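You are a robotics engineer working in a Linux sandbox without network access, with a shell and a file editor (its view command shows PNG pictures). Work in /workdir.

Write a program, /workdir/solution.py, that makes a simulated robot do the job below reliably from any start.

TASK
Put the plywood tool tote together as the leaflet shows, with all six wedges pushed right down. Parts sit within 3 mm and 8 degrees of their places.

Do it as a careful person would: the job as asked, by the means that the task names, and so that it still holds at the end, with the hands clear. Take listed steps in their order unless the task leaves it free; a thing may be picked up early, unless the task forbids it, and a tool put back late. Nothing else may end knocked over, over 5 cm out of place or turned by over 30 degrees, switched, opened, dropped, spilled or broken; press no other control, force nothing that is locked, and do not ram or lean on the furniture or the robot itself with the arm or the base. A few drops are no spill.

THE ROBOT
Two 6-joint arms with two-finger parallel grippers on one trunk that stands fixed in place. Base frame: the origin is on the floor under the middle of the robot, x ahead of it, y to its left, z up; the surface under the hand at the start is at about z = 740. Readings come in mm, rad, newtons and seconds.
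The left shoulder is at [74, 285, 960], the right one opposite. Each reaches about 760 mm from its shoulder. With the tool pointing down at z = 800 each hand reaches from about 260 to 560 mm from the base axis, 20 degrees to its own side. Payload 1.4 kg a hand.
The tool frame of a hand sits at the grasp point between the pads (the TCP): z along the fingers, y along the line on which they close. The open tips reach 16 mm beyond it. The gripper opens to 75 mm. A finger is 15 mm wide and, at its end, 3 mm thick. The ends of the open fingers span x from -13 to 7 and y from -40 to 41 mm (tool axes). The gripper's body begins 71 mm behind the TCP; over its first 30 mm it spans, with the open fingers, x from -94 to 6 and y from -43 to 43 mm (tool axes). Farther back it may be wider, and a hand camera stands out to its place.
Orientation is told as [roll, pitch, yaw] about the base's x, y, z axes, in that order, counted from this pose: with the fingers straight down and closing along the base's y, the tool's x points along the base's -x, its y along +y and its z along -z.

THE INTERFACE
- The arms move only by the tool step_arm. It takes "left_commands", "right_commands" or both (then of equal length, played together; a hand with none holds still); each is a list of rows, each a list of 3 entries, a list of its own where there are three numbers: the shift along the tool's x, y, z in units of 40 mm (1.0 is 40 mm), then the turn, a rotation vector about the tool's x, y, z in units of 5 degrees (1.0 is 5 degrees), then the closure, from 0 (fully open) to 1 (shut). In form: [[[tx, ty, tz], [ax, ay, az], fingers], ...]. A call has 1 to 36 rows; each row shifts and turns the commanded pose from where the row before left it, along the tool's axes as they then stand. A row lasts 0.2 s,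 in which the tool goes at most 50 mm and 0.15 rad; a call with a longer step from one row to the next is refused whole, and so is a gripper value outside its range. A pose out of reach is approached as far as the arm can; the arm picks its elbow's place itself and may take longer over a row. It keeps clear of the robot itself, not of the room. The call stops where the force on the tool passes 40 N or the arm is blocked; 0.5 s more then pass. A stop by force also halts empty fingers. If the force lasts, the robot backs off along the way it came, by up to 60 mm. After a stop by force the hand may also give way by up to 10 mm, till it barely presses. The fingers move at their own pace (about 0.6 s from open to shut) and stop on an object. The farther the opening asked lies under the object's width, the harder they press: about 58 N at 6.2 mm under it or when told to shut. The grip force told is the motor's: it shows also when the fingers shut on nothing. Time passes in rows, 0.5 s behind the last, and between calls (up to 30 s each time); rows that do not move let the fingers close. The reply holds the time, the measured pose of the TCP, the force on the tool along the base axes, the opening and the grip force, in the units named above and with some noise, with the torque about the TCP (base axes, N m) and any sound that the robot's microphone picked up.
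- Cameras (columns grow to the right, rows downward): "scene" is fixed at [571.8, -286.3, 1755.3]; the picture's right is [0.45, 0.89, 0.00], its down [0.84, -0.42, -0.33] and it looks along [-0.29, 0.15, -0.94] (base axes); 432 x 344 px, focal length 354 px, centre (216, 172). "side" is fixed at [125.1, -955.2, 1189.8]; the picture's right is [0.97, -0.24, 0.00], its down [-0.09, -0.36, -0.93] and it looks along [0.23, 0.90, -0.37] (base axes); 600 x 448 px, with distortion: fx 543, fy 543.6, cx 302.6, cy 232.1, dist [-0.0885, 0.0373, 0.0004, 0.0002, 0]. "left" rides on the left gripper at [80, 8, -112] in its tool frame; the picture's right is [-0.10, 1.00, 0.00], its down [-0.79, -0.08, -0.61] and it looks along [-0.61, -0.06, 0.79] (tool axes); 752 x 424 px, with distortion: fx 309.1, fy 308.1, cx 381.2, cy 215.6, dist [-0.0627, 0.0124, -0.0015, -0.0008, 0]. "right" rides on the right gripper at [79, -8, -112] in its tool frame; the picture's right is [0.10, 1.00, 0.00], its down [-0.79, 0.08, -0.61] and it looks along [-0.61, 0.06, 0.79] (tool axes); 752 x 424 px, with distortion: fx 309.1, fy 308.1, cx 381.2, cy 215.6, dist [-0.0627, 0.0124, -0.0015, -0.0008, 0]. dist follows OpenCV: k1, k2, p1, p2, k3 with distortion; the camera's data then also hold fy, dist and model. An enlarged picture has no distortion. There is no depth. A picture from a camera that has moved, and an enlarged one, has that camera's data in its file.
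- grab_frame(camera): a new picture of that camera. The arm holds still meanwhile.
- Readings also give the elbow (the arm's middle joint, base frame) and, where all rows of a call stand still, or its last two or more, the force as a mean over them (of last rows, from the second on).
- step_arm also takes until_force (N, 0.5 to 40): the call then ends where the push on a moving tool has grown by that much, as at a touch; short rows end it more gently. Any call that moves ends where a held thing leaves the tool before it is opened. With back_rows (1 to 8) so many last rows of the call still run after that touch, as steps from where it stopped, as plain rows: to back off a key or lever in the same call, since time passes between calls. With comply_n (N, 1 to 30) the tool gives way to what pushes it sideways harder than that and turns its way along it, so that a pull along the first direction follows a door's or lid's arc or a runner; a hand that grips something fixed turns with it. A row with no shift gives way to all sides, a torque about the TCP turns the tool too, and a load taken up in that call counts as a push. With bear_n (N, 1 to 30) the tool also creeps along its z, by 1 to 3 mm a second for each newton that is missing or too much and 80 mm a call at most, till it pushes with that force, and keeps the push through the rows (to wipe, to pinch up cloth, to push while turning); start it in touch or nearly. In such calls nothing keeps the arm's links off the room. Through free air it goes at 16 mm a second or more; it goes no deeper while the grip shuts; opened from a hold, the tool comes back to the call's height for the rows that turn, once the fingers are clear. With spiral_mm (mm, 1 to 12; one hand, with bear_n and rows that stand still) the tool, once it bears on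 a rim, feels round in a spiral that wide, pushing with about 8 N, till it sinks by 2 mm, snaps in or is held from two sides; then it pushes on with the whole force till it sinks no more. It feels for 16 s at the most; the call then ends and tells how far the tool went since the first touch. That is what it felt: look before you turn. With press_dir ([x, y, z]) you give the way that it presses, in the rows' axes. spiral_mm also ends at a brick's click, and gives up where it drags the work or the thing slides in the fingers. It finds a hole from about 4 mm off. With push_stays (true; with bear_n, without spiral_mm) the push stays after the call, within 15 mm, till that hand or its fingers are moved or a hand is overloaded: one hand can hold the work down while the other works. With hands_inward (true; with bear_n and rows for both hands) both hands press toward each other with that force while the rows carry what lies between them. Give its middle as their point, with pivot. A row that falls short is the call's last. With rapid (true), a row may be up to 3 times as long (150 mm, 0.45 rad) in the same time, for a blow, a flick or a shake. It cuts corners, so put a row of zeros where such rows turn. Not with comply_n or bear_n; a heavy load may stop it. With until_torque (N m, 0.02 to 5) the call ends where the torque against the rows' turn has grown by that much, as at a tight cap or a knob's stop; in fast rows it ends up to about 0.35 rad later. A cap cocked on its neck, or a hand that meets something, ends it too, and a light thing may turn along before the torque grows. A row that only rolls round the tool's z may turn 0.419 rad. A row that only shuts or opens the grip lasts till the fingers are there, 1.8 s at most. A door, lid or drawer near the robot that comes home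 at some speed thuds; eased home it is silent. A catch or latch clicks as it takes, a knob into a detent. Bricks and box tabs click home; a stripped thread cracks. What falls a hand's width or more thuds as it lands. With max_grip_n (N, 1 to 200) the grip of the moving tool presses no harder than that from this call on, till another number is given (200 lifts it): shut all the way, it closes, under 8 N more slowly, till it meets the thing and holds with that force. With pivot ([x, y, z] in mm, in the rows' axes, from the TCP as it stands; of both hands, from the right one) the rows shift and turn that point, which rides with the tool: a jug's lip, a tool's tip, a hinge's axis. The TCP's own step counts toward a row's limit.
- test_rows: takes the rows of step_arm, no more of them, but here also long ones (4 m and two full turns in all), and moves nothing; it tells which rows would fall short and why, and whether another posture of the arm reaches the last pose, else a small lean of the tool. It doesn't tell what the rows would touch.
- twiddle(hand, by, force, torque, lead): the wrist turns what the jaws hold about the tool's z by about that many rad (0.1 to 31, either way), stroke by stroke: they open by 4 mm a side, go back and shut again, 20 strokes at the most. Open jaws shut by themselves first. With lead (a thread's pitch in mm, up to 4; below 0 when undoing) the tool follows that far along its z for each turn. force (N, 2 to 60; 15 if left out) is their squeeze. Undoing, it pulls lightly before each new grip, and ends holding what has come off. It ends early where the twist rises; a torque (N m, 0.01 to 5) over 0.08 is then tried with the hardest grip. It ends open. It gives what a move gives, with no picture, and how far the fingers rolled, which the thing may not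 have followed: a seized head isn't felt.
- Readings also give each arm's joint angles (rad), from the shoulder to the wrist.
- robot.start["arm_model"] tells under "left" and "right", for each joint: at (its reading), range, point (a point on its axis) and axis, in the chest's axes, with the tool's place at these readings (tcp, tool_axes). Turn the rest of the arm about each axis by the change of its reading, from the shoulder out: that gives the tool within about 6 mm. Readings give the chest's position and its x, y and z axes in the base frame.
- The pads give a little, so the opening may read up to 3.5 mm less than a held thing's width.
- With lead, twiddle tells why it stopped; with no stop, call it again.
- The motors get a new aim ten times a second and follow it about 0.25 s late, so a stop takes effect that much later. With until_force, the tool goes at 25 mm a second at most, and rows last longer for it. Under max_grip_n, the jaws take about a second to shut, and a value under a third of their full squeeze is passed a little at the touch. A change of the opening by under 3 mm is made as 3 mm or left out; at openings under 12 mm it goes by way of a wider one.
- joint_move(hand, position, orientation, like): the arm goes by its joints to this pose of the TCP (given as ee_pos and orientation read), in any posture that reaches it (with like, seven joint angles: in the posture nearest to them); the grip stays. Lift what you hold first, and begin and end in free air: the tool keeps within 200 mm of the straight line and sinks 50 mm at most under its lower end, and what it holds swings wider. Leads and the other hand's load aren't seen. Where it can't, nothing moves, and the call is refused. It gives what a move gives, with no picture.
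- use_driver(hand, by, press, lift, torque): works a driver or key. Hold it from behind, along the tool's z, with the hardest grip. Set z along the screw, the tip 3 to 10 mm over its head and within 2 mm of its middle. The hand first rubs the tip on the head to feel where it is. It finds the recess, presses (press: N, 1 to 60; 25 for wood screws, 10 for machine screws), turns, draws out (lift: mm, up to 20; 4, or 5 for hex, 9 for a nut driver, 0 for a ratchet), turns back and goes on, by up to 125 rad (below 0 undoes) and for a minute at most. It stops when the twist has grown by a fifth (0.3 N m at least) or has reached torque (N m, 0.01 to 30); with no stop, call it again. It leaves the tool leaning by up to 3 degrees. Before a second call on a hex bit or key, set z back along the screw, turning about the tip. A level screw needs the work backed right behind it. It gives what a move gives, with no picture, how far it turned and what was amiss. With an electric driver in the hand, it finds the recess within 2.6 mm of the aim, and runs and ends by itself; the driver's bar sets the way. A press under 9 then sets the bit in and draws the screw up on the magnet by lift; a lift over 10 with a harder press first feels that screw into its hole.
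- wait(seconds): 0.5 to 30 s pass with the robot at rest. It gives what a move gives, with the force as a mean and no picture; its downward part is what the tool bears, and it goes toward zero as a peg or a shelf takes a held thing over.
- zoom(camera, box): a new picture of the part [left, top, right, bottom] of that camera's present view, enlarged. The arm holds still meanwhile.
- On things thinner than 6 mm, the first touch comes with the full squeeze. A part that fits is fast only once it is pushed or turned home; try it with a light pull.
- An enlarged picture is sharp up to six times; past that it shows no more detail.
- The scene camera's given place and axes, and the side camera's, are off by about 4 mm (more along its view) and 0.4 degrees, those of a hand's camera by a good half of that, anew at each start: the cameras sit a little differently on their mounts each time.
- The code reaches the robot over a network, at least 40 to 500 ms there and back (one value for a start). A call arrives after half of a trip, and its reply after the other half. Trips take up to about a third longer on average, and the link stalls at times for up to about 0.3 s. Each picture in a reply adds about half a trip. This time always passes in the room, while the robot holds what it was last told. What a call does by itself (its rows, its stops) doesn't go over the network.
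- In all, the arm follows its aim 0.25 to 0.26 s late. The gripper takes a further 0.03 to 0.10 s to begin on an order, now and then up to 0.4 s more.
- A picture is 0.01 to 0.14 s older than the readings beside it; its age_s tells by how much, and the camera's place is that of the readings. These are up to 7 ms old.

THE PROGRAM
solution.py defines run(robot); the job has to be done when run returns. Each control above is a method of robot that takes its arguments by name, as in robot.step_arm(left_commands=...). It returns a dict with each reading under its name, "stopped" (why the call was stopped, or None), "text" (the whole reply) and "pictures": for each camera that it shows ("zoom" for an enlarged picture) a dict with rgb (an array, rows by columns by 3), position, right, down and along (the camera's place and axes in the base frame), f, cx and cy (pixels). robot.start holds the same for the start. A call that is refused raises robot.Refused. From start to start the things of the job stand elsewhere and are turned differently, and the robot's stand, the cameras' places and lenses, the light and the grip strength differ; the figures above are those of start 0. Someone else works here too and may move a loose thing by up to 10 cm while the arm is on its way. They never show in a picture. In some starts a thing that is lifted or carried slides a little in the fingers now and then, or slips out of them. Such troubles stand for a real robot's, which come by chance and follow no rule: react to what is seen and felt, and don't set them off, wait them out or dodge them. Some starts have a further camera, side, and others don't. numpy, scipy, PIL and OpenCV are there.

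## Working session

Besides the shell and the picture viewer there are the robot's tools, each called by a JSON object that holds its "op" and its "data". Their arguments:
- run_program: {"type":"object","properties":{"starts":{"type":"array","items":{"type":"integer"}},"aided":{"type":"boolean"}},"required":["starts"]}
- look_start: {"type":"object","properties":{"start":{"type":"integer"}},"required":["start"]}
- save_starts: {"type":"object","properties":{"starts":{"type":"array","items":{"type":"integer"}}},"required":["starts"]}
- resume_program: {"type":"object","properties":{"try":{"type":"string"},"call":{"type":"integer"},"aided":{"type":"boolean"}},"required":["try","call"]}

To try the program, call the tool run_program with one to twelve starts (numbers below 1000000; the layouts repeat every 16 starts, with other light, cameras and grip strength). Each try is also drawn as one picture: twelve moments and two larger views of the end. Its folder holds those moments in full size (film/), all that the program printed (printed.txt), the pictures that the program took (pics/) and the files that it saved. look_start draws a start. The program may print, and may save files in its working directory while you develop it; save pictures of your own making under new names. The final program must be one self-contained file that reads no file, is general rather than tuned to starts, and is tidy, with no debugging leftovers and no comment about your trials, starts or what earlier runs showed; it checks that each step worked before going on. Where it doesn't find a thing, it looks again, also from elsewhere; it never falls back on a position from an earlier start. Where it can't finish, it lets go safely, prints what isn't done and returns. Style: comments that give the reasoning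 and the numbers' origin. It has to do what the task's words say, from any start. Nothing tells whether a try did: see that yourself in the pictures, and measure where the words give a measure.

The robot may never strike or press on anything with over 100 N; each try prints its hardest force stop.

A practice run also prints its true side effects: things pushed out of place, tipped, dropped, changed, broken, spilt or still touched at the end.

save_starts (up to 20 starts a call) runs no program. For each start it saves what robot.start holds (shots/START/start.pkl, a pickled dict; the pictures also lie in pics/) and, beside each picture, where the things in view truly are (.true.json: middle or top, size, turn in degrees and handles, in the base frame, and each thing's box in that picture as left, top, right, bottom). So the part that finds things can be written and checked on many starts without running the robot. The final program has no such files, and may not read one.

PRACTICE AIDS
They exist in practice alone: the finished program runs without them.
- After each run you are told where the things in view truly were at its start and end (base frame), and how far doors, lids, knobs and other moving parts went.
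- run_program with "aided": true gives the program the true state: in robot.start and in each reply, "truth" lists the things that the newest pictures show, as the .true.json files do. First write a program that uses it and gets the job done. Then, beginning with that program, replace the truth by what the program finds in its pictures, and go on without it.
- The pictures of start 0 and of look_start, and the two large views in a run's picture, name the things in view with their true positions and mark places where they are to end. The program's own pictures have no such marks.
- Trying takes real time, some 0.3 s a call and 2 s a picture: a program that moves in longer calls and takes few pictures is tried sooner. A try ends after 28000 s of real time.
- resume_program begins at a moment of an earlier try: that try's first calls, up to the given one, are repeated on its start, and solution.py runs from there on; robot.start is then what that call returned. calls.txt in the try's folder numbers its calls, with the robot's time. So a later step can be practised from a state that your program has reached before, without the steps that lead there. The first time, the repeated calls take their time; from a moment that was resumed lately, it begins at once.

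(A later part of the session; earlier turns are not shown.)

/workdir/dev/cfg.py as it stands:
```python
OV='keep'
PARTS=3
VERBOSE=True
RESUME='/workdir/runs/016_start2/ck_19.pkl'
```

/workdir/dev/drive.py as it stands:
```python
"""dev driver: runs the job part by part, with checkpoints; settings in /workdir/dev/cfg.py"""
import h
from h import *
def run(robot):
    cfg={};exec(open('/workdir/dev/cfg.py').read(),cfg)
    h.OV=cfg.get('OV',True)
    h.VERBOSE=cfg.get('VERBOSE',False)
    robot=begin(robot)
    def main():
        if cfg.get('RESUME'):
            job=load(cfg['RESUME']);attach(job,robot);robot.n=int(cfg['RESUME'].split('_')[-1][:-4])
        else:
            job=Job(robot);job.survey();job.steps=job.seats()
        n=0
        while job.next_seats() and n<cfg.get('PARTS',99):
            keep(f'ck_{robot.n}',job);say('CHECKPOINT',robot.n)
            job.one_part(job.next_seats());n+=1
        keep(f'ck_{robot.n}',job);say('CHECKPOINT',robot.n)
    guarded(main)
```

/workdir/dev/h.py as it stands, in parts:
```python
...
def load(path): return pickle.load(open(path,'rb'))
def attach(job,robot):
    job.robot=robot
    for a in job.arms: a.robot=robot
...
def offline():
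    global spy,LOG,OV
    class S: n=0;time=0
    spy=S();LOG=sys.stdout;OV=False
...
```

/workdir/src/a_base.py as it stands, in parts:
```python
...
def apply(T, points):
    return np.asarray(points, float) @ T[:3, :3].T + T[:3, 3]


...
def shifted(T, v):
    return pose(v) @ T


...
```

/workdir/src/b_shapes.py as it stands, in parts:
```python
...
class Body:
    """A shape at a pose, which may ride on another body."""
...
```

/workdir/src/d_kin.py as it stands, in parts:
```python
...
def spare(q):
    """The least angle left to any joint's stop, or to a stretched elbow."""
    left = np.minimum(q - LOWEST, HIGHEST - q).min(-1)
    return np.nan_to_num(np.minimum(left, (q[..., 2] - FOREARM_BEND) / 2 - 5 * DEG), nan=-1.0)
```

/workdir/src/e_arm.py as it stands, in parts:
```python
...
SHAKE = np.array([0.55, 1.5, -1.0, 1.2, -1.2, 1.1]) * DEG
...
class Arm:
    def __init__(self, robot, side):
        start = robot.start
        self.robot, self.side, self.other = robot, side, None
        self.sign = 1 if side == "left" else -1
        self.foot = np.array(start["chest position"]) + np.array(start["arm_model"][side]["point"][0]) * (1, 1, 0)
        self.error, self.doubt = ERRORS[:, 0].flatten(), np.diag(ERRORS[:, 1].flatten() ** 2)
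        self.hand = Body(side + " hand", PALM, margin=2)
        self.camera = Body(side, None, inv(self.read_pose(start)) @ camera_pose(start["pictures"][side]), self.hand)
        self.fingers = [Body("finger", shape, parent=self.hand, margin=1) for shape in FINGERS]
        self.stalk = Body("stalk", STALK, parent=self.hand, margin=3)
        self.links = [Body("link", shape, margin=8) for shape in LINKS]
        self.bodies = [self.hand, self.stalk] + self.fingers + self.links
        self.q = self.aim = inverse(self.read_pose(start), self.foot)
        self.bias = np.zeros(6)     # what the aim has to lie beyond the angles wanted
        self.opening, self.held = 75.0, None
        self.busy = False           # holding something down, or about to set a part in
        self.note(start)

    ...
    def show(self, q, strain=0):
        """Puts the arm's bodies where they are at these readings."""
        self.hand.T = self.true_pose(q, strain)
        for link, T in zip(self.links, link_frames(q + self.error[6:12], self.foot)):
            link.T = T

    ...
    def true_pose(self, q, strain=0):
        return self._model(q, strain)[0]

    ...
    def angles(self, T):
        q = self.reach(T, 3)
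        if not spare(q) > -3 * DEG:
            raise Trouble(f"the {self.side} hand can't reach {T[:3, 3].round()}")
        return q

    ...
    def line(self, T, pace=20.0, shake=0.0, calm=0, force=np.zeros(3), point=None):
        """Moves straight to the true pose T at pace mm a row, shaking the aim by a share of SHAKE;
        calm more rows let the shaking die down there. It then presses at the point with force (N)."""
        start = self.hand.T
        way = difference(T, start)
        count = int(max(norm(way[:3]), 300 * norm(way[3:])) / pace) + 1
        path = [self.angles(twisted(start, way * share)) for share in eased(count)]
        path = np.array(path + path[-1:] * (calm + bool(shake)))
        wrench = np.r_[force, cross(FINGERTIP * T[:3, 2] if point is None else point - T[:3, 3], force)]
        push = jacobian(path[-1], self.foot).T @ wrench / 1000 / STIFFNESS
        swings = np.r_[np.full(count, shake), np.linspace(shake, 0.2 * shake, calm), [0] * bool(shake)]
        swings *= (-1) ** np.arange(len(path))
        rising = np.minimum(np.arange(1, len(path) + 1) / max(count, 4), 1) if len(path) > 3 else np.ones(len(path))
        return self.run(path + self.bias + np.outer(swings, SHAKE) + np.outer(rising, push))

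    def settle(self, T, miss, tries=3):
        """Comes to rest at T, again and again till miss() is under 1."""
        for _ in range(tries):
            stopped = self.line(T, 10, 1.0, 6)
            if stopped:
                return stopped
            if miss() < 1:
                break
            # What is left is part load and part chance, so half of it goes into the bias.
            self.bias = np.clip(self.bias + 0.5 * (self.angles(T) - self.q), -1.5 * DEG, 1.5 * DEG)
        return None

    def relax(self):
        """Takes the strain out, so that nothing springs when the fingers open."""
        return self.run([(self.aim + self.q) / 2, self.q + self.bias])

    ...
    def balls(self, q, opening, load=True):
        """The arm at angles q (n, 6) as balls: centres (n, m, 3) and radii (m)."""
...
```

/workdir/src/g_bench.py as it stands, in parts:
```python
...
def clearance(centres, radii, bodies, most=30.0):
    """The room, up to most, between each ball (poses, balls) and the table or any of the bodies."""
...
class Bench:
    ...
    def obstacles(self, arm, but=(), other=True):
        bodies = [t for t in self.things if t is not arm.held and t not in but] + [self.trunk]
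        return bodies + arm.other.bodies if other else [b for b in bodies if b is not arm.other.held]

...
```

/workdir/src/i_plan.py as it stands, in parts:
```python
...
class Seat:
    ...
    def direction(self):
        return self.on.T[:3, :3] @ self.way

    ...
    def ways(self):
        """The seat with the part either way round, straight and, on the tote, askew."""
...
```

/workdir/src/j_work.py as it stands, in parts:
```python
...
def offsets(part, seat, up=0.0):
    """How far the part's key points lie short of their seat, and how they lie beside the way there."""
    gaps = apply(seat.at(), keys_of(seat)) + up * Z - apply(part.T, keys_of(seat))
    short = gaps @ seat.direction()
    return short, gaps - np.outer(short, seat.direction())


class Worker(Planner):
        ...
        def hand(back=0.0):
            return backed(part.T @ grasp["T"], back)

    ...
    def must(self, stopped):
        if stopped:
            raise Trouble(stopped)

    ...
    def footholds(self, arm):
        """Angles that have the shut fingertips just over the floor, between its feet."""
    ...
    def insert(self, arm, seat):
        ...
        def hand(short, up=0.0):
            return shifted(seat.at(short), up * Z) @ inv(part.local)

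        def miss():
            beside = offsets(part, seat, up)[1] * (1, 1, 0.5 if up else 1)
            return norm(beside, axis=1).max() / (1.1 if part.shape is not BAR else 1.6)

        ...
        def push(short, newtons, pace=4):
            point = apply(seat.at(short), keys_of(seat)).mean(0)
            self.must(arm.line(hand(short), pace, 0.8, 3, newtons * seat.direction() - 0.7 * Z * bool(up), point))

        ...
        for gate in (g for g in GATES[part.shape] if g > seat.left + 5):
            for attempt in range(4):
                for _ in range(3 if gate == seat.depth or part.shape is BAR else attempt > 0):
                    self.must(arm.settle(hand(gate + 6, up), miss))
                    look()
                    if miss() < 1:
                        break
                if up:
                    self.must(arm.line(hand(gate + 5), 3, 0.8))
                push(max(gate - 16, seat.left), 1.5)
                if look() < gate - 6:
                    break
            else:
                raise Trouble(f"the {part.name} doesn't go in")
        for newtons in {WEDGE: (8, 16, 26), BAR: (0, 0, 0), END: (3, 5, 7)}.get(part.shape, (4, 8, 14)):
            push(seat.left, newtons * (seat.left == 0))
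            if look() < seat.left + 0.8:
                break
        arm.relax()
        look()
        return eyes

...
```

```bash
cd /workdir; sed -n '/CHECKPOINT/,/Traceback/p' runs/017_start2/log.txt | cut -c1-170 | grep -v "fit .* | flo[0-9/]* end[0-9/]*$" | head -70; ls runs/017_start2/*.jpg | tail -3
```

```text
[  19   28.8] CHECKPOINT 19
[  19   28.8] ===== end [104.5   0.    0. ] part [517. 424. 749.] left 1.7 left 0 ask 0.0 lean 40 w 9.0
[  20   33.6]       ran 18 lag [ 0.26 -0.59 -0.51 -0.75  0.37  0.29] F [-0.5, -0.2, -0.6]
[  22   36.6]       ran 7 lag [-0.17  0.16 -0.35 -0.26  0.06 -0.05] F [0.3, -0.4, 0.8]
[  24   40.9]       ran 14 lag [-0.2   0.43 -0.56  0.05  0.28 -0.05] F [-1.1, -0.3, 0.0]
[  25   40.9] take miss 1.02 [ 1.06 -0.21 -2.54  0.07 -0.08 -0.18]
[  26   42.8]       ran 1 lag [-0.26  0.43 -0.59  0.15  0.56 -0.08] F [-1.6, -0.5, 0.4]
[  26   42.8] gap 8.7
[  27   45.0]       ran 7 lag [ 0.03 -0.92 -0.97 -0.02 -0.36  0.03] F [-0.4, -0.8, -1.5]
[  29   48.5]       ran 9 lag [-0.12 -0.54  0.58  0.45 -0.35 -0.3 ] F [-0.4, -0.3, 1.4]
[  30   51.9]       ran 12 lag [-0.15  0.33  0.09 -0.93  0.22 -0.13] F [0.5, -0.9, -0.2]
[  31   53.4]       ran 1 lag [-0.07 -0.59  0.58  0.43 -0.13 -0.25] F [0.9, 0.4, 0.0]
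[  32   57.6]       ran 15 lag [ 0.37  0.41 -0.51 -0.45 -0.39  0.52] F [-1.2, -1.0, 0.2]
[  33   57.6]   fit 0033_6 r 0.2s rest:[-1.2,-0.1,0.0][0.0,0.0,1.1] left:[1.7,2.3,0.3][0.4,0.0,0.1] right:[-0.8,-2.3,-1.6][-0.7,-0.2,0.2] | flo281/89 hol34/53
[  33   57.6] doubt with other 0.20797397031707227
[  34   59.9]       ran 3 lag [-0.05  0.54  0.6  -0.39  0.08 -0.04] F [-0.3, -0.3, 0.4]
[  35   61.8]       ran 5 lag [-0.1   4.91  3.55  7.97 -0.74 -0.58] F [1.0, 1.5, 14.3]
[  37   61.8]   fit 0037_7 lr 0.3s floor:[0.1,1.5,0.0][0.0,0.0,-0.1] rest:[1.2,1.7,0.0][0.0,0.0,0.3] holde:[-1.0,0.1,0.0][0.0,0.0,0.3] left:[-0.7,-1.8,1.0][-0.3,-0.1,0.1]
[  37   61.8]    at [57.5 59.8] [[0.0, -3.0, -9.0], [0.0, -3.1, -8.0]] [0.9 0.8 2.2] bias [0. 0. 0. 0. 0. 0.]
[  38   66.2]       ran 9 lag [-0.06 -0.11 -0.21 -0.41 -0.1   0.08] F [0.3, -0.1, -0.1]
[  39   68.7]       ran 8 lag [-0.04 -0.32 -0.11 -0.5  -0.12 -0.01] F [0.1, 0.8, -0.9]
[  40   71.2]       ran 8 lag [-0.02 -0.46 -0.25 -0.5  -0.06 -0.03] F [-0.3, -0.9, -1.2]
[  42   71.2]    at [44.2 44.5] [[0.0, -1.8, -0.4], [0.0, -1.8, -0.0]] [ 0.3 -0.2  0.3] bias [-0.03 -0.33 -0.19 -0.41 -0.07 -0.01]
[  43   75.3]       ran 8 lag [ 0.01 -0.59 -0.34 -0.49 -0.18  0.06] F [-1.1, 0.1, -1.3]
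[  44   77.7]       ran 8 lag [-0.02 -0.63 -0.34 -0.63 -0.06 -0.12] F [0.2, -0.4, -1.5]
[  45   80.2]       ran 8 lag [-0.04 -0.68 -0.37 -0.4  -0.07 -0.04] F [-0.1, -0.6, -1.7]
[  47   80.2]    at [45.1 44.3] [[0.0, -0.2, -2.9], [0.0, -0.2, -2.9]] [ 0.1 -0.8 -0.7] bias [-0.02 -0.54 -0.33 -0.52 -0.09 -0.06]
[  48   83.3]       ran 3 lag [ 0.05 -0.16 -0.38 -0.38 -0.17  0.12] F [0.0, 0.7, -1.0]
[  49   86.2]       ran 10 lag [-1.03 -0.03 -0.57 -0.36 -2.85 -0.82] F [0.4, 3.2, -1.5]
[  51   86.2]    at [34.7 35.6] [[0.0, -0.0, -0.8], [-0.0, -0.0, -1.0]] [-0.2 -2.4  0.9] bias [-0.02 -0.54 -0.33 -0.52 -0.09 -0.06]
[  52   90.6]       ran 9 lag [ 0.05 -0.77 -0.27 -0.55 -0.05  0.03] F [1.7, -0.2, -0.8]
[  53   93.1]       ran 8 lag [ 0.06 -0.75 -0.39 -0.41 -0.09  0.  ] F [-0.1, 0.6, -1.0]
[  55   93.1]    at [43.2 43.1] [[-0.0, -0.4, -2.6], [-0.0, -0.4, -2.4]] [ 0.2 -0.  -0.1] bias [ 0.01 -0.65 -0.32 -0.5  -0.07 -0.01]
[  56   95.9]       ran 2 lag [-0.07 -0.37  0.05 -1.33  0.19 -0.34] F [0.1, 0.3, -1.1]
[  57   98.8]       ran 10 lag [-1.12  0.17 -0.39 -0.86 -3.32 -1.7 ] F [1.3, 1.7, 0.1]
[  59   98.8]    at [37.6 38.6] [[0.0, -0.7, -3.0], [0.0, -0.7, -3.2]] [-0.2 -2.2  1. ] bias [ 0.01 -0.65 -0.32 -0.5  -0.07 -0.01]
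[  60  103.1]       ran 9 lag [ 0.03 -0.67 -0.36 -0.76  0.19 -0.11] F [-0.6, 0.1, -1.4]
[  61  105.6]       ran 8 lag [ 0.02 -0.56 -0.38 -0.76 -0.02  0.04] F [0.3, -1.2, -1.1]
[  63  105.6]    at [44.1 44.4] [[0.0, -0.6, -4.2], [0.0, -0.6, -4.0]] [0.2 0.  0.2] bias [ 0.02 -0.66 -0.37 -0.59  0.06 -0.06]
[  64  108.6]       ran 3 lag [ 0.06 -0.23 -0.17 -0.71 -0.13  0.17] F [-0.3, 0.0, -1.1]
[  65  111.5]       ran 10 lag [-1.07  0.29 -0.67 -0.52 -3.28 -1.79] F [-0.4, 2.6, -0.5]
[  67  111.5]    at [37.6 38.7] [[0.0, 0.3, -3.8], [-0.0, 0.3, -4.2]] [-0.3 -2.2  1.1] bias [ 0.02 -0.66 -0.37 -0.59  0.06 -0.06]
[  68  115.7]       ran 9 lag [ 0.22 -0.61 -0.18 -0.64 -0.13  0.11] F [0.2, 0.5, -1.5]
[  69  118.2]       ran 8 lag [ 0.16 -0.52 -0.32 -0.61 -0.07 -0.05] F [-0.2, 1.0, -1.2]
[  71  118.2]    at [44.1 44.1] [[-0.0, 0.2, -5.1], [-0.0, 0.2, -5.0]] [ 0.1 -0.  -0. ] bias [ 0.11 -0.63 -0.31 -0.56 -0.04  0.02]
[  72  121.3]       ran 3 lag [ 0.07 -0.06 -0.4  -0.42 -0.04  0.25] F [0.7, 0.4, -0.5]
[  73  124.2]       ran 10 lag [-1.2   0.07 -0.39 -0.66 -2.77 -1.67] F [-0.2, 3.9, -0.7]
[  75  124.2]    at [37.5 38.5] [[-0.0, 0.2, -2.3], [-0.0, 0.2, -2.6]] [-0.2 -1.8  1. ] bias [ 0.11 -0.63 -0.31 -0.56 -0.04  0.02]
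[  75  124.2] Traceback (most recent call last):
runs/017_start2/o0071_4.jpg
runs/017_start2/o0075_5.jpg
runs/017_start2/o0075_6.jpg
```

```bash
cd /workdir; cat > dev/ed.py <<'E'
def sub(f,a,b):
    f='/workdir/'+f;s=open(f).read(); assert s.count(a)==1,(f,s.count(a),a); open(f,'w').write(s.replace(a,b))
E
cd dev; python3 - <<'E'
from ed import sub
sub('src/e_arm.py','''            # What is left is part load and part chance, so half of it goes into the bias.
            self.bias = np.clip(self.bias + 0.5 *''','''            # What is left is part load and part chance, so only a share of it goes into the bias.
            self.bias = np.clip(self.bias + 0.7 *''')
sub('src/j_work.py','''            beside = offsets(part, seat, up)[1] * (1, 1, 0.5 if up else 1)
            return norm(beside, axis=1).max() / (1.1 if part.shape is not BAR else 1.6)''','''            beside = offsets(part, seat, up)[1] * (1, 1, 0.3 if up else 1)
            return norm(beside, axis=1).max() / (1.6 if part.shape in (BAR, END) else 1.1)''')
sub('src/j_work.py','''newtons * seat.direction() - 0.7 * Z * bool(up), point))''','''newtons * seat.direction() - 3 * Z * bool(up), point))''')
sub('src/j_work.py','''                    self.must(arm.line(hand(gate + 5), 3, 0.8))
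                push(max(gate - 16, seat.left), 1.5)''','''                    self.must(arm.line(hand(gate + 7, -1.5), 3, 0.8, 2))
                    push(gate + 7, 0)
                push(max(gate - 16, seat.left), 4 if up else 1.5)''')
sub('src/j_work.py','END: (3, 5, 7)','END: (5, 7, 8)')
sub('src/e_arm.py','''        rising = np.minimum(np.arange(1, len(path) + 1) / max(count, 4), 1) if len(path) > 3 else np.ones(len(path))
        return self.run(path + self.bias + np.outer(swings, SHAKE) + np.outer(rising, push))''','''        rising = np.minimum(np.arange(1, len(path) + 1) / min(max(count, 4), len(path)), 1)
        pushes, self.push = self.push + np.outer(rising, push - self.push), push
        return self.run(path + self.bias + np.outer(swings, SHAKE) + pushes)''')
sub('src/e_arm.py','''        self.opening, self.held = 75.0, None
''','''        self.push = np.zeros(6)     # and what it lies farther still, to press on something
        self.opening, self.held = 75.0, None
''')
sub('src/e_arm.py','''        return self.run([(self.aim + self.q) / 2, self.q + self.bias])''','''        self.push = np.zeros(6)
        return self.run([(self.aim + self.q) / 2, self.q + self.bias])''')
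sub('dev/drive.py','''attach(job,robot);''','''attach(job,robot);patch(job);''')
open('h.py','a').write('''
def patch(job):
    for a in job.arms:
        if not hasattr(a,'push'): a.push=np.zeros(6)
''')
E
```

```text
(no output)
```

{"op": "resume_program", "data": {"try": "016_start2", "call": 19}}

```text
start 2: the program ran to its end; ended at 321 s after 164 calls; force stops 0; side effects: tote wedge0 is still touched; tote end0 is still touched; picture: runs/018_start2/film.png
truly, at the start (base frame, mm): tote floor middle [516.0, 42.0, 758.0], turned -99.0 degrees; handle bar middle [644.0, 66.0, 767.0], turned -91.0 degrees; tote end middle [517.0, 422.0, 824.0], turned 1.0 degrees; tote side middle [518.0, 367.0, 776.0], turned 1.0 degrees; tote divider middle [520.0, 312.0, 776.0], turned 1.0 degrees; tote end middle [514.0, -370.0, 824.0], turned -1.0 degrees; tote side middle [515.0, -315.0, 776.0], turned -1.0 degrees; tote divider middle [515.0, -260.0, 776.0], turned -1.0 degrees; wedge middle [370.0, 145.0, 770.0], turned -90.0 degrees; wedge middle [336.0, 127.0, 763.0], turned 123.0 degrees; wedge middle [370.0, 53.0, 770.0], turned -90.0 degrees; wedge middle [370.0, 7.0, 770.0], turned -90.0 degrees; wedge middle [404.0, -19.0, 763.0], turned -177.0 degrees; wedge middle [403.0, -108.0, 763.0], turned -58.0 degrees; wedge block middle [370.0, 30.0, 754.0], turned -90.0 degrees; left panel holder middle [518.0, 367.0, 752.0], turned -89.0 degrees
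truly, at the end (base frame, mm): tote floor middle [533.0, 57.0, 758.0], turned -109.0 degrees; handle bar middle [654.0, 64.0, 767.0], turned -97.0 degrees; tote end middle [570.0, 166.0, 815.0], turned -20.0 degrees; tote side middle [518.0, 367.0, 776.0], turned 1.0 degrees; tote divider middle [520.0, 312.0, 776.0], turned 1.0 degrees; tote end middle [499.0, -44.0, 815.0], turned -18.0 degrees; tote side middle [515.0, -317.0, 776.0], turned 0.0 degrees; tote divider middle [515.0, -262.0, 776.0], turned 0.0 degrees; wedge middle [509.0, 172.0, 814.0], turned -106.0 degrees; wedge middle [336.0, 127.0, 763.0], turned 123.0 degrees; wedge middle [369.0, 53.0, 770.0], turned -90.0 degrees; wedge middle [369.0, 7.0, 770.0], turned -90.0 degrees; wedge middle [404.0, -19.0, 763.0], turned -177.0 degrees; wedge middle [363.0, -132.0, 748.0], turned -59.0 degrees; wedge block middle [369.0, 30.0, 754.0], turned -90.0 degrees; left panel holder middle [518.0, 367.0, 752.0], turned -89.0 degrees
lib.Trouble: the left hand can't reach [524. 188. 825.]
```

```bash
cd /workdir; sed -n '/CHECKPOINT/,/Traceback/p' runs/018_start2/log.txt | cut -c1-170 | grep -v " fit " | grep -v " ran " | head -70
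```

```text
[  19   28.8] CHECKPOINT 19
[  19   28.8] ===== end [104.5   0.    0. ] part [517. 424. 749.] left 1.7 left 0 ask 0.0 lean 40 w 9.0
[  25   41.0] take miss 1.41 [ 1.39  2.1  -2.84 -0.04 -0.01 -0.33]
[  27   44.2] take miss 0.48 [ 0.56  0.75 -0.01  0.11 -0.13 -0.12]
[  28   46.0] gap 8.7
[  35   61.0] doubt with other 0.20518345828806403
[  39   65.2]    at [58.8 59.5] [[0.0, -3.6, -10.0], [0.0, -3.6, -9.3]] [ 0.7 -0.4  0.7] bias [0. 0. 0. 0. 0. 0.]
[  44   74.6]    at [44.9 45.1] [[0.0, -1.8, -1.8], [0.0, -1.8, -1.3]] [ 0.5 -0.7  0.1] bias [-0.18 -0.3  -0.46 -0.59  0.18 -0.14]
[  47   78.8]    at [42.4 42.3] [[0.0, -0.3, -2.6], [0.0, -0.3, -2.5]] [ 0.1 -0.  -0.1] bias [-0.18 -0.3  -0.46 -0.59  0.18 -0.14]
[  52   87.0]    at [6.3 4.7] [[0.0, 0.2, -0.2], [0.0, 0.2, -0.3]] [ 0.   2.2 -1.5] bias [-0.18 -0.3  -0.46 -0.59  0.18 -0.14]
[  55   91.1]    at [0.1 0.5] [[0.0, 0.1, 0.1], [0.0, 0.1, 0.4]] [0.3 1.1 0.3] bias [-0.18 -0.3  -0.46 -0.59  0.18 -0.14]
[  58   94.0]    at [0.3 0.6] [[0.0, 0.1, 0.1], [0.0, 0.1, 0.5]] [0.4 1.2 0.3] bias [-0.18 -0.3  -0.46 -0.59  0.18 -0.14]
[  62   99.6]    left at [0.5 0.3] [[0.0, 0.4, 0.8], [0.0, 0.4, 0.8]] [ 0.   0.7 -0.2]
[  64  104.3] CHECKPOINT 64
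[  64  104.3] ===== end [-104.5    0.     0. ] part [ 516. -367.  749.] right 1.7 left 0 ask 0.0 lean 40 w 9.0
[  70  115.2] take miss 0.43 [ 0.8  -0.34 -0.76  0.09  0.21  0.  ]
[  71  117.1] gap 8.7
[  76  128.4] no helper
[  78  128.4]    at [53.8 54. ] [[-0.0, -3.9, -10.0], [-0.0, -3.9, -10.7]] [0.7 0.1 0.2] bias [0. 0. 0. 0. 0. 0.]
[  83  138.2]    at [43.  42.8] [[-0.0, -0.4, -1.8], [-0.0, -0.4, -2.0]] [ 0.1 -0.  -0.1] bias [-0.14 -0.17 -0.45 -0.55 -0.22  0.08]
[  88  146.3]    at [5.  7.5] [[-0.0, -0.1, 0.0], [-0.0, -0.1, -0.5]] [ 0.6 -3.   2.4] bias [-0.14 -0.17 -0.45 -0.55 -0.22  0.08]
[  91  150.7]    at [-23.8 -23.4] [[0.0, -0.1, -0.3], [0.0, -0.1, -0.6]] [ 0.3 -4.6  0.3] bias [-0.14 -0.17 -0.45 -0.55 -0.22  0.08]
[  94  153.4]    at [-23.9 -23.5] [[0.0, -0.0, -0.4], [0.0, -0.0, -0.6]] [ 0.2 -4.6  0.4] bias [-0.14 -0.17 -0.45 -0.55 -0.22  0.08]
[  98  158.9]    left at [-23.3 -22.8] [[0.0, 0.2, -0.7], [0.0, 0.2, -0.9]] [ 0.2 -4.7  0.4]
[  98  158.9] CHECKPOINT 98
[  98  158.9] ===== tenon wedge [116.  30.  36.] part [371. 148. 768.] left 2.5 left 0 ask 0.0 lean 30 w 16.0
[ 107  177.2] take miss 0.72 [ 0.47 -1.06 -1.38  0.09 -0.08 -0.05]
[ 108  179.8] gap 14.9
[ 114  188.7]    at [54.4] [[1.5, -15.3, 0.0]] [2.5 1.3 2.1] bias [-0.01 -0.02 -0.03 -0.04  0.01 -0.01]
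[ 119  199.0]    at [54.2] [[8.0, -17.3, 0.0]] [2.8 3.8 1.7] bias [-1.25  1.5   0.85 -1.5   1.5  -0.96]
[ 124  208.9]    at [31.2] [[14.0, -1.2, 0.0]] [0.  2.6 0.9] bias [ 0.72  1.01  0.43 -1.25  1.5  -0.05]
[ 129  218.3]    at [33.7] [[9.9, 0.8, 0.0]] [-0.4  2.2  0.9] bias [ 0.33  1.14  0.29 -1.5   1.5   0.17]
[ 132  223.1]    at [34.3] [[17.1, 2.9, 0.0]] [-0.9  5.2  1.1] bias [ 0.33  1.14  0.29 -1.5   1.5   0.17]
[ 137  232.9]    at [34.7] [[10.0, 2.7, 0.0]] [-0.5  2.9  0.8] bias [ 0.61  0.91  0.91 -1.5   1.5   0.16]
[ 142  242.4]    at [35.4] [[12.0, 0.2, 0.0]] [-0.8  3.1  1.7] bias [ 0.54  1.06  0.85 -1.5   1.5   0.31]
[ 147  251.9]    at [36.2] [[10.2, 2.4, 0.0]] [-0.3  3.6  0.2] bias [ 0.51  1.19  0.62 -1.5   1.5   0.24]
[ 150  256.7]    at [36.4] [[11.1, 2.8, 0.0]] [-1.1  5.8  2.1] bias [ 0.51  1.19  0.62 -1.5   1.5   0.24]
[ 155  266.5]    at [36.2] [[9.7, 2.5, 0.0]] [-0.6  3.1  0.6] bias [ 0.29  1.16  1.16 -1.5   1.5   0.17]
[ 160  276.0]    at [36.4] [[10.0, 2.4, 0.0]] [-0.6  3.3  0.2] bias [ 0.15  1.39  1.14 -1.5   1.5   0.29]
[ 165  285.6]    at [35.9] [[11.2, 2.5, 0.0]] [-0.5  3.4  0.5] bias [ 0.06  1.5   1.23 -1.5   1.5   0.39]
[ 168  290.3]    at [36.4] [[16.6, 3.0, 0.0]] [-1.   6.   1.9] bias [ 0.06  1.5   1.23 -1.5   1.5   0.39]
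[ 173  300.4]    at [35.5] [[15.2, -0.1, 0.0]] [-0.6  3.6  0.8] bias [ 0.29  1.4   1.04 -1.5   1.5   0.17]
[ 178  310.1]    at [36.1] [[13.6, -5.5, 0.0]] [-0.1  4.2  2.1] bias [ 0.55  1.14  1.08 -1.5   1.5   0.15]
[ 183  319.7]    at [36.3] [[13.6, -9.5, 0.0]] [0.2 3.6 3.8] bias [ 0.01  1.5   0.67 -1.5   1.5   0.24]
[ 183  319.7] Traceback (most recent call last):
```

View /workdir/runs/018_start2/film.png

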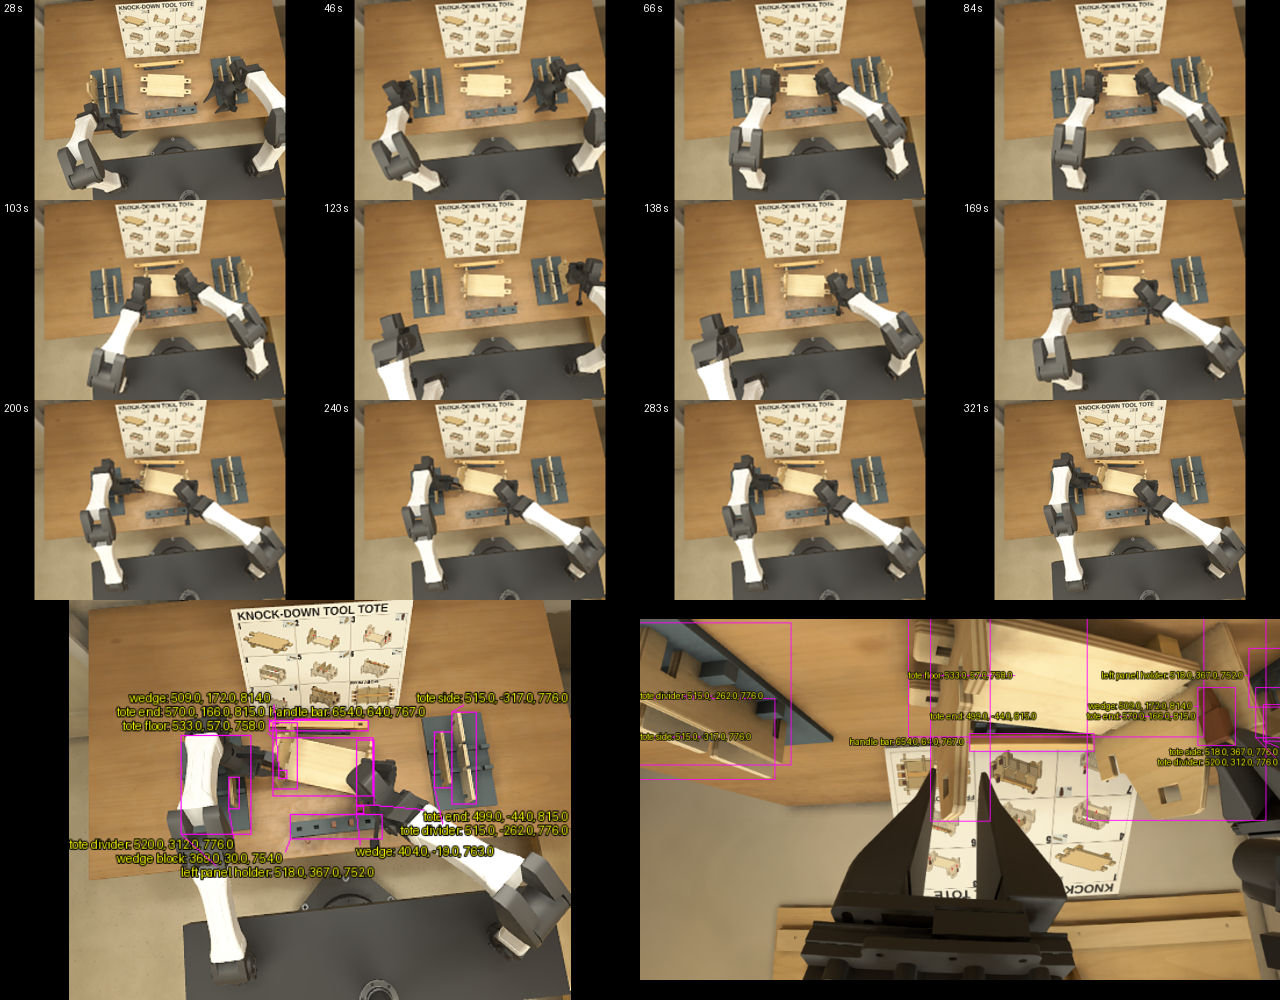

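```bash
cd /workdir; ls runs/018_start2/f007* runs/018_start2/f008* | head -20 | tr '\n' ' '; cd dev; cat > t13.py <<'E'
from h import *
offline()
b,pics,free,tries,k=load(sorted(glob.glob('../runs/018_start2/f0078*'))[0])
arm=b.arms[1];other=arm.other;seat=b.steps[0][1];part=arm.held
qs=np.vstack([b.footholds(other) for _ in range(3)]);print(len(qs))
ghosts=[]
for q in (arm.angles(seat.ways()[0].at(0) @ inv(part.local)) if part.T[:3,0]@seat.at()[:3,0]>0 else arm.angles(seat.ways()[1].at(0) @ inv(part.local)), arm.q):
    arm.show(q)
    ghosts += [Body(body.name, body.shape, shifted(body.T, 100 * Z)) for body in arm.bodies + [part]]
arm.show(arm.q)
c,r=other.balls(qs,0)
a=clearance(c,r,b.obstacles(other)).min(1);p=clearance(c+100*Z,r,ghosts,60).min(1)
print((a>12).sum(),(p>40).sum(),[( (a>12)&(p>m)).sum() for m in (10,20,30,40)],[( (a>6)&(p>m)).sum() for m in (10,20,30,40)])
for k in np.argsort(-np.minimum(a*3,p))[:8]:
    T=inv(b.floor.T)@other.true_pose(qs[k]);print(a[k].round(),p[k].round(),apply(T,16*Z).round(),T[:3,2].round(2),T[:3,0].round(2),(spare(qs[k])/DEG).round())
E
python3 t13.py
```

```text
runs/018_start2/f0070_3.pkl runs/018_start2/f0073_4.pkl runs/018_start2/f0073_5.pkl runs/018_start2/f0078_6.pkl runs/018_start2/f0078_7.pkl runs/018_start2/f0083_8.pkl runs/018_start2/f0083_9.pkl runs/018_start2/f0088_0.pkl runs/018_start2/f0088_1.pkl 1540
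270 156 [np.int64(43), np.int64(19), np.int64(3), np.int64(1)] [np.int64(70), np.int64(36), np.int64(14), np.int64(4)]
13.0 50.0 [49. 31. 54.] [-0.4  -0.65 -0.65] [ 0.8   0.09 -0.59] 44.0
14.0 35.0 [ 2.  5. 52.] [-0.31 -0.18 -0.93] [-0.11  0.98 -0.16] 22.0
12.0 33.0 [45. 12. 54.] [-0.33 -0.7  -0.63] [ 0.91 -0.06 -0.41] 45.0
11.0 36.0 [-42. -12.  53.] [-0.61 -0.2  -0.77] [-0.13  0.98 -0.16] 23.0
14.0 30.0 [11. 31. 54.] [-0.59 -0.39 -0.71] [ 0.81 -0.28 -0.52] 46.0
14.0 29.0 [-17.  32.  53.] [-0.32 -0.08 -0.95] [-0.4   0.91  0.05] 23.0
15.0 29.0 [ -2. -27.  54.] [-0.36 -0.38 -0.85] [-0.1   0.92 -0.37] 27.0
10.0 39.0 [ 4. 36. 53.] [-0.52 -0.1  -0.85] [ 0.32  0.9  -0.3 ] 27.0
```

```bash
cd /workdir; grep " fit " runs/018_start2/log.txt | sed -n '24,48p' | cut -c1-200; python3 - <<'E'
import pickle
c=pickle.load(open('/workdir/runs/018_start2/calls.pkl','rb'))
import collections,re
cnt=collections.Counter()
for n,name,k,r in c:
    for line in r['text'].splitlines():
        cnt[re.sub(r'[-0-9.]+','#',line)[:150]]+=1
for l,n in cnt.most_common(): print(n,l)
E
```

```text
[  73  119.3]   fit 0073_4 r 0.1s holde:[0.1,-1.3,0.0][0.0,0.0,-0.1] end:[-0.6,0.7,0.6][-0.1,0.4,-0.2] | res29/52 end69/54
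[  73  119.3]   fit 0073_5 r 0.1s  | res29/45 end72/56
[  78  128.4]   fit 0078_6 rs 0.3s floor:[-1.3,-0.7,0.0][0.0,0.0,0.7] rest:[1.7,-1.6,0.0][0.0,0.0,-0.7] holde:[-1.4,-0.9,0.0][0.0,0.0,-0.2] right:[0.2,1.2,-0.1][0.2,-0.3,-0.0] end:[-3.3,-0.2,0.8][0.6,
[  78  128.4]   fit 0078_7 rs 0.1s  | flo262/92 end75/48
[  83  138.2]   fit 0083_8 rs 0.2s  | flo219/93 end72/57
[  83  138.2]   fit 0083_9 rs 0.1s  | flo219/93 end72/54
[  88  146.3]   fit 0088_0 rs 0.3s floor:[-1.7,2.2,0.0][0.0,0.0,-1.1] right:[0.3,-1.3,0.3][-0.0,-0.1,-0.1] end:[0.1,1.9,0.0][-0.2,0.0,-1.2] end:[0.2,-1.9,0.4][-0.3,0.1,-0.2] | flo223/77 end66/64
[  88  146.3]   fit 0088_1 rs 0.1s  | flo223/77 end67/64
[  91  150.7]   fit 0091_2 rs 0.3s floor:[-4.6,1.3,0.0][0.0,0.0,0.9] end:[-5.7,1.2,0.0][0.4,-0.1,0.9] end:[-0.5,0.9,0.7][0.2,0.4,0.1] | flo241/45 end76/11 end70/59
[  91  150.7]   fit 0091_3 rs 0.1s  | flo238/45 end76/9 end72/58
[  94  153.4]   fit 0094_4 rs 0.3s  | flo245/47 end76/11 end75/59
[  94  153.4]   fit 0094_5 rs 0.1s  | flo240/47 end76/11 end75/57
[  98  158.9]   fit 0098_6 rs 0.3s holde:[1.3,0.5,0.0][0.0,0.0,-0.4] | flo207/41 end138/9 end154/59
[ 101  169.4]   fit 0101_7 ll 0.2s wedge:[0.1,-1.6,0.0][0.0,0.0,0.5] left:[-0.4,1.2,-1.5][0.2,0.0,0.0] wedge:[0.5,-1.3,0.0][0.4,-0.3,0.3] | flo136/54 bar87/43 end96/4 wed64/100
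[ 104  173.0]   fit 0104_8 ll 0.2s rest:[-0.3,1.8,0.0][0.0,0.0,0.2] | flo119/53 bar26/35 end114/11 wed36/100
[ 107  177.2]   fit 0107_9 ll 0.1s  | flo114/55 end107/8 wed36/100
[ 111  182.0]   fit 0111_0 ll 0.2s block:[-0.5,0.9,0.0][0.0,0.0,0.3] end:[-0.2,-1.0,0.0][0.2,-0.0,0.1] | flo116/59 bar45/38 end124/15 wed28/68
[ 111  182.0]   fit 0111_1 ll 0.1s  | flo123/54 bar45/38 end124/15 wed28/68
[ 114  188.7]   fit 0114_2 ll 0.2s floor:[-0.7,0.7,0.0][0.0,0.0,-0.8] rest:[2.6,-1.5,0.0][0.0,0.0,0.0] | flo138/13 res44/27 bar117/23 end289/18 wed28/71
[ 114  188.7]   fit 0114_3 ll 0.1s floor:[-0.1,3.2,0.0][0.0,0.0,-0.4] end:[0.6,3.5,0.0][-0.3,0.0,-0.3] | flo131/13 res45/29 bar117/27 end173/18 wed28/71
[ 119  199.0]   fit 0119_4 ll 0.2s floor:[-0.5,-1.5,0.0][0.0,0.0,-0.4] rest:[1.0,-0.4,0.0][0.0,0.0,-0.2] end:[0.2,-1.9,0.0][-0.1,0.0,-0.4] | flo135/15 res54/43 bar126/28 end214/25 wed28/68
[ 119  199.0]   fit 0119_5 ll 0.1s floor:[1.1,-0.6,0.0][0.0,0.0,-0.4] end:[2.3,-0.8,0.0][0.1,-0.0,-0.4] | flo133/14 res54/44 bar126/29 end216/23 wed28/68
[ 124  208.9]   fit 0124_6 ll 0.2s floor:[0.4,1.3,0.0][0.0,0.0,-0.7] end:[1.2,1.3,0.0][0.1,-0.0,-0.7] | flo141/12 res51/33 bar122/26 end131/25 wed18/78
[ 124  208.9]   fit 0124_7 ll 0.1s  | flo144/12 res51/33 bar122/26 end131/24 wed18/78
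[ 129  218.3]   fit 0129_8 ll 0.2s  | flo137/12 res49/27 bar121/24 end239/13 wed14/71
88 time: #
88 left_ee_pos: [#, #, #]
88 left_orientation: [#, #, #]
88 left_wrist_force: [#, #, #]
88 left_torque: [#, #, #]
88 left_finger_gap: #
88 left_gripper_force: #
88 left_joint angles: [#, #, #, #, #, #, #]
88 left_elbow: [#, #, #]
88 right_ee_pos: [#, #, #]
88 right_orientation: [#, #, #]
88 right_wrist_force: [#, #, #]
88 right_torque: [#, #, #]
88 right_finger_gap: #
88 right_gripper_force: #
88 right_joint angles: [#, #, #, #, #, #, #]
88 right_elbow: [#, #, #]
88 chest position: [#, #, #]
88 chest axes: [[#, #, #], [#, #, #], [#, #, #]]
65 left joints allow a turn about the tool's z of: [#, #]
43 taken
33 # times; it has an f, cx and cy of its own
23 right joints allow a turn about the tool's z of: [#, #]
7 left_mean force: [#, #, #]
7 right_mean force: [#, #, #]
```

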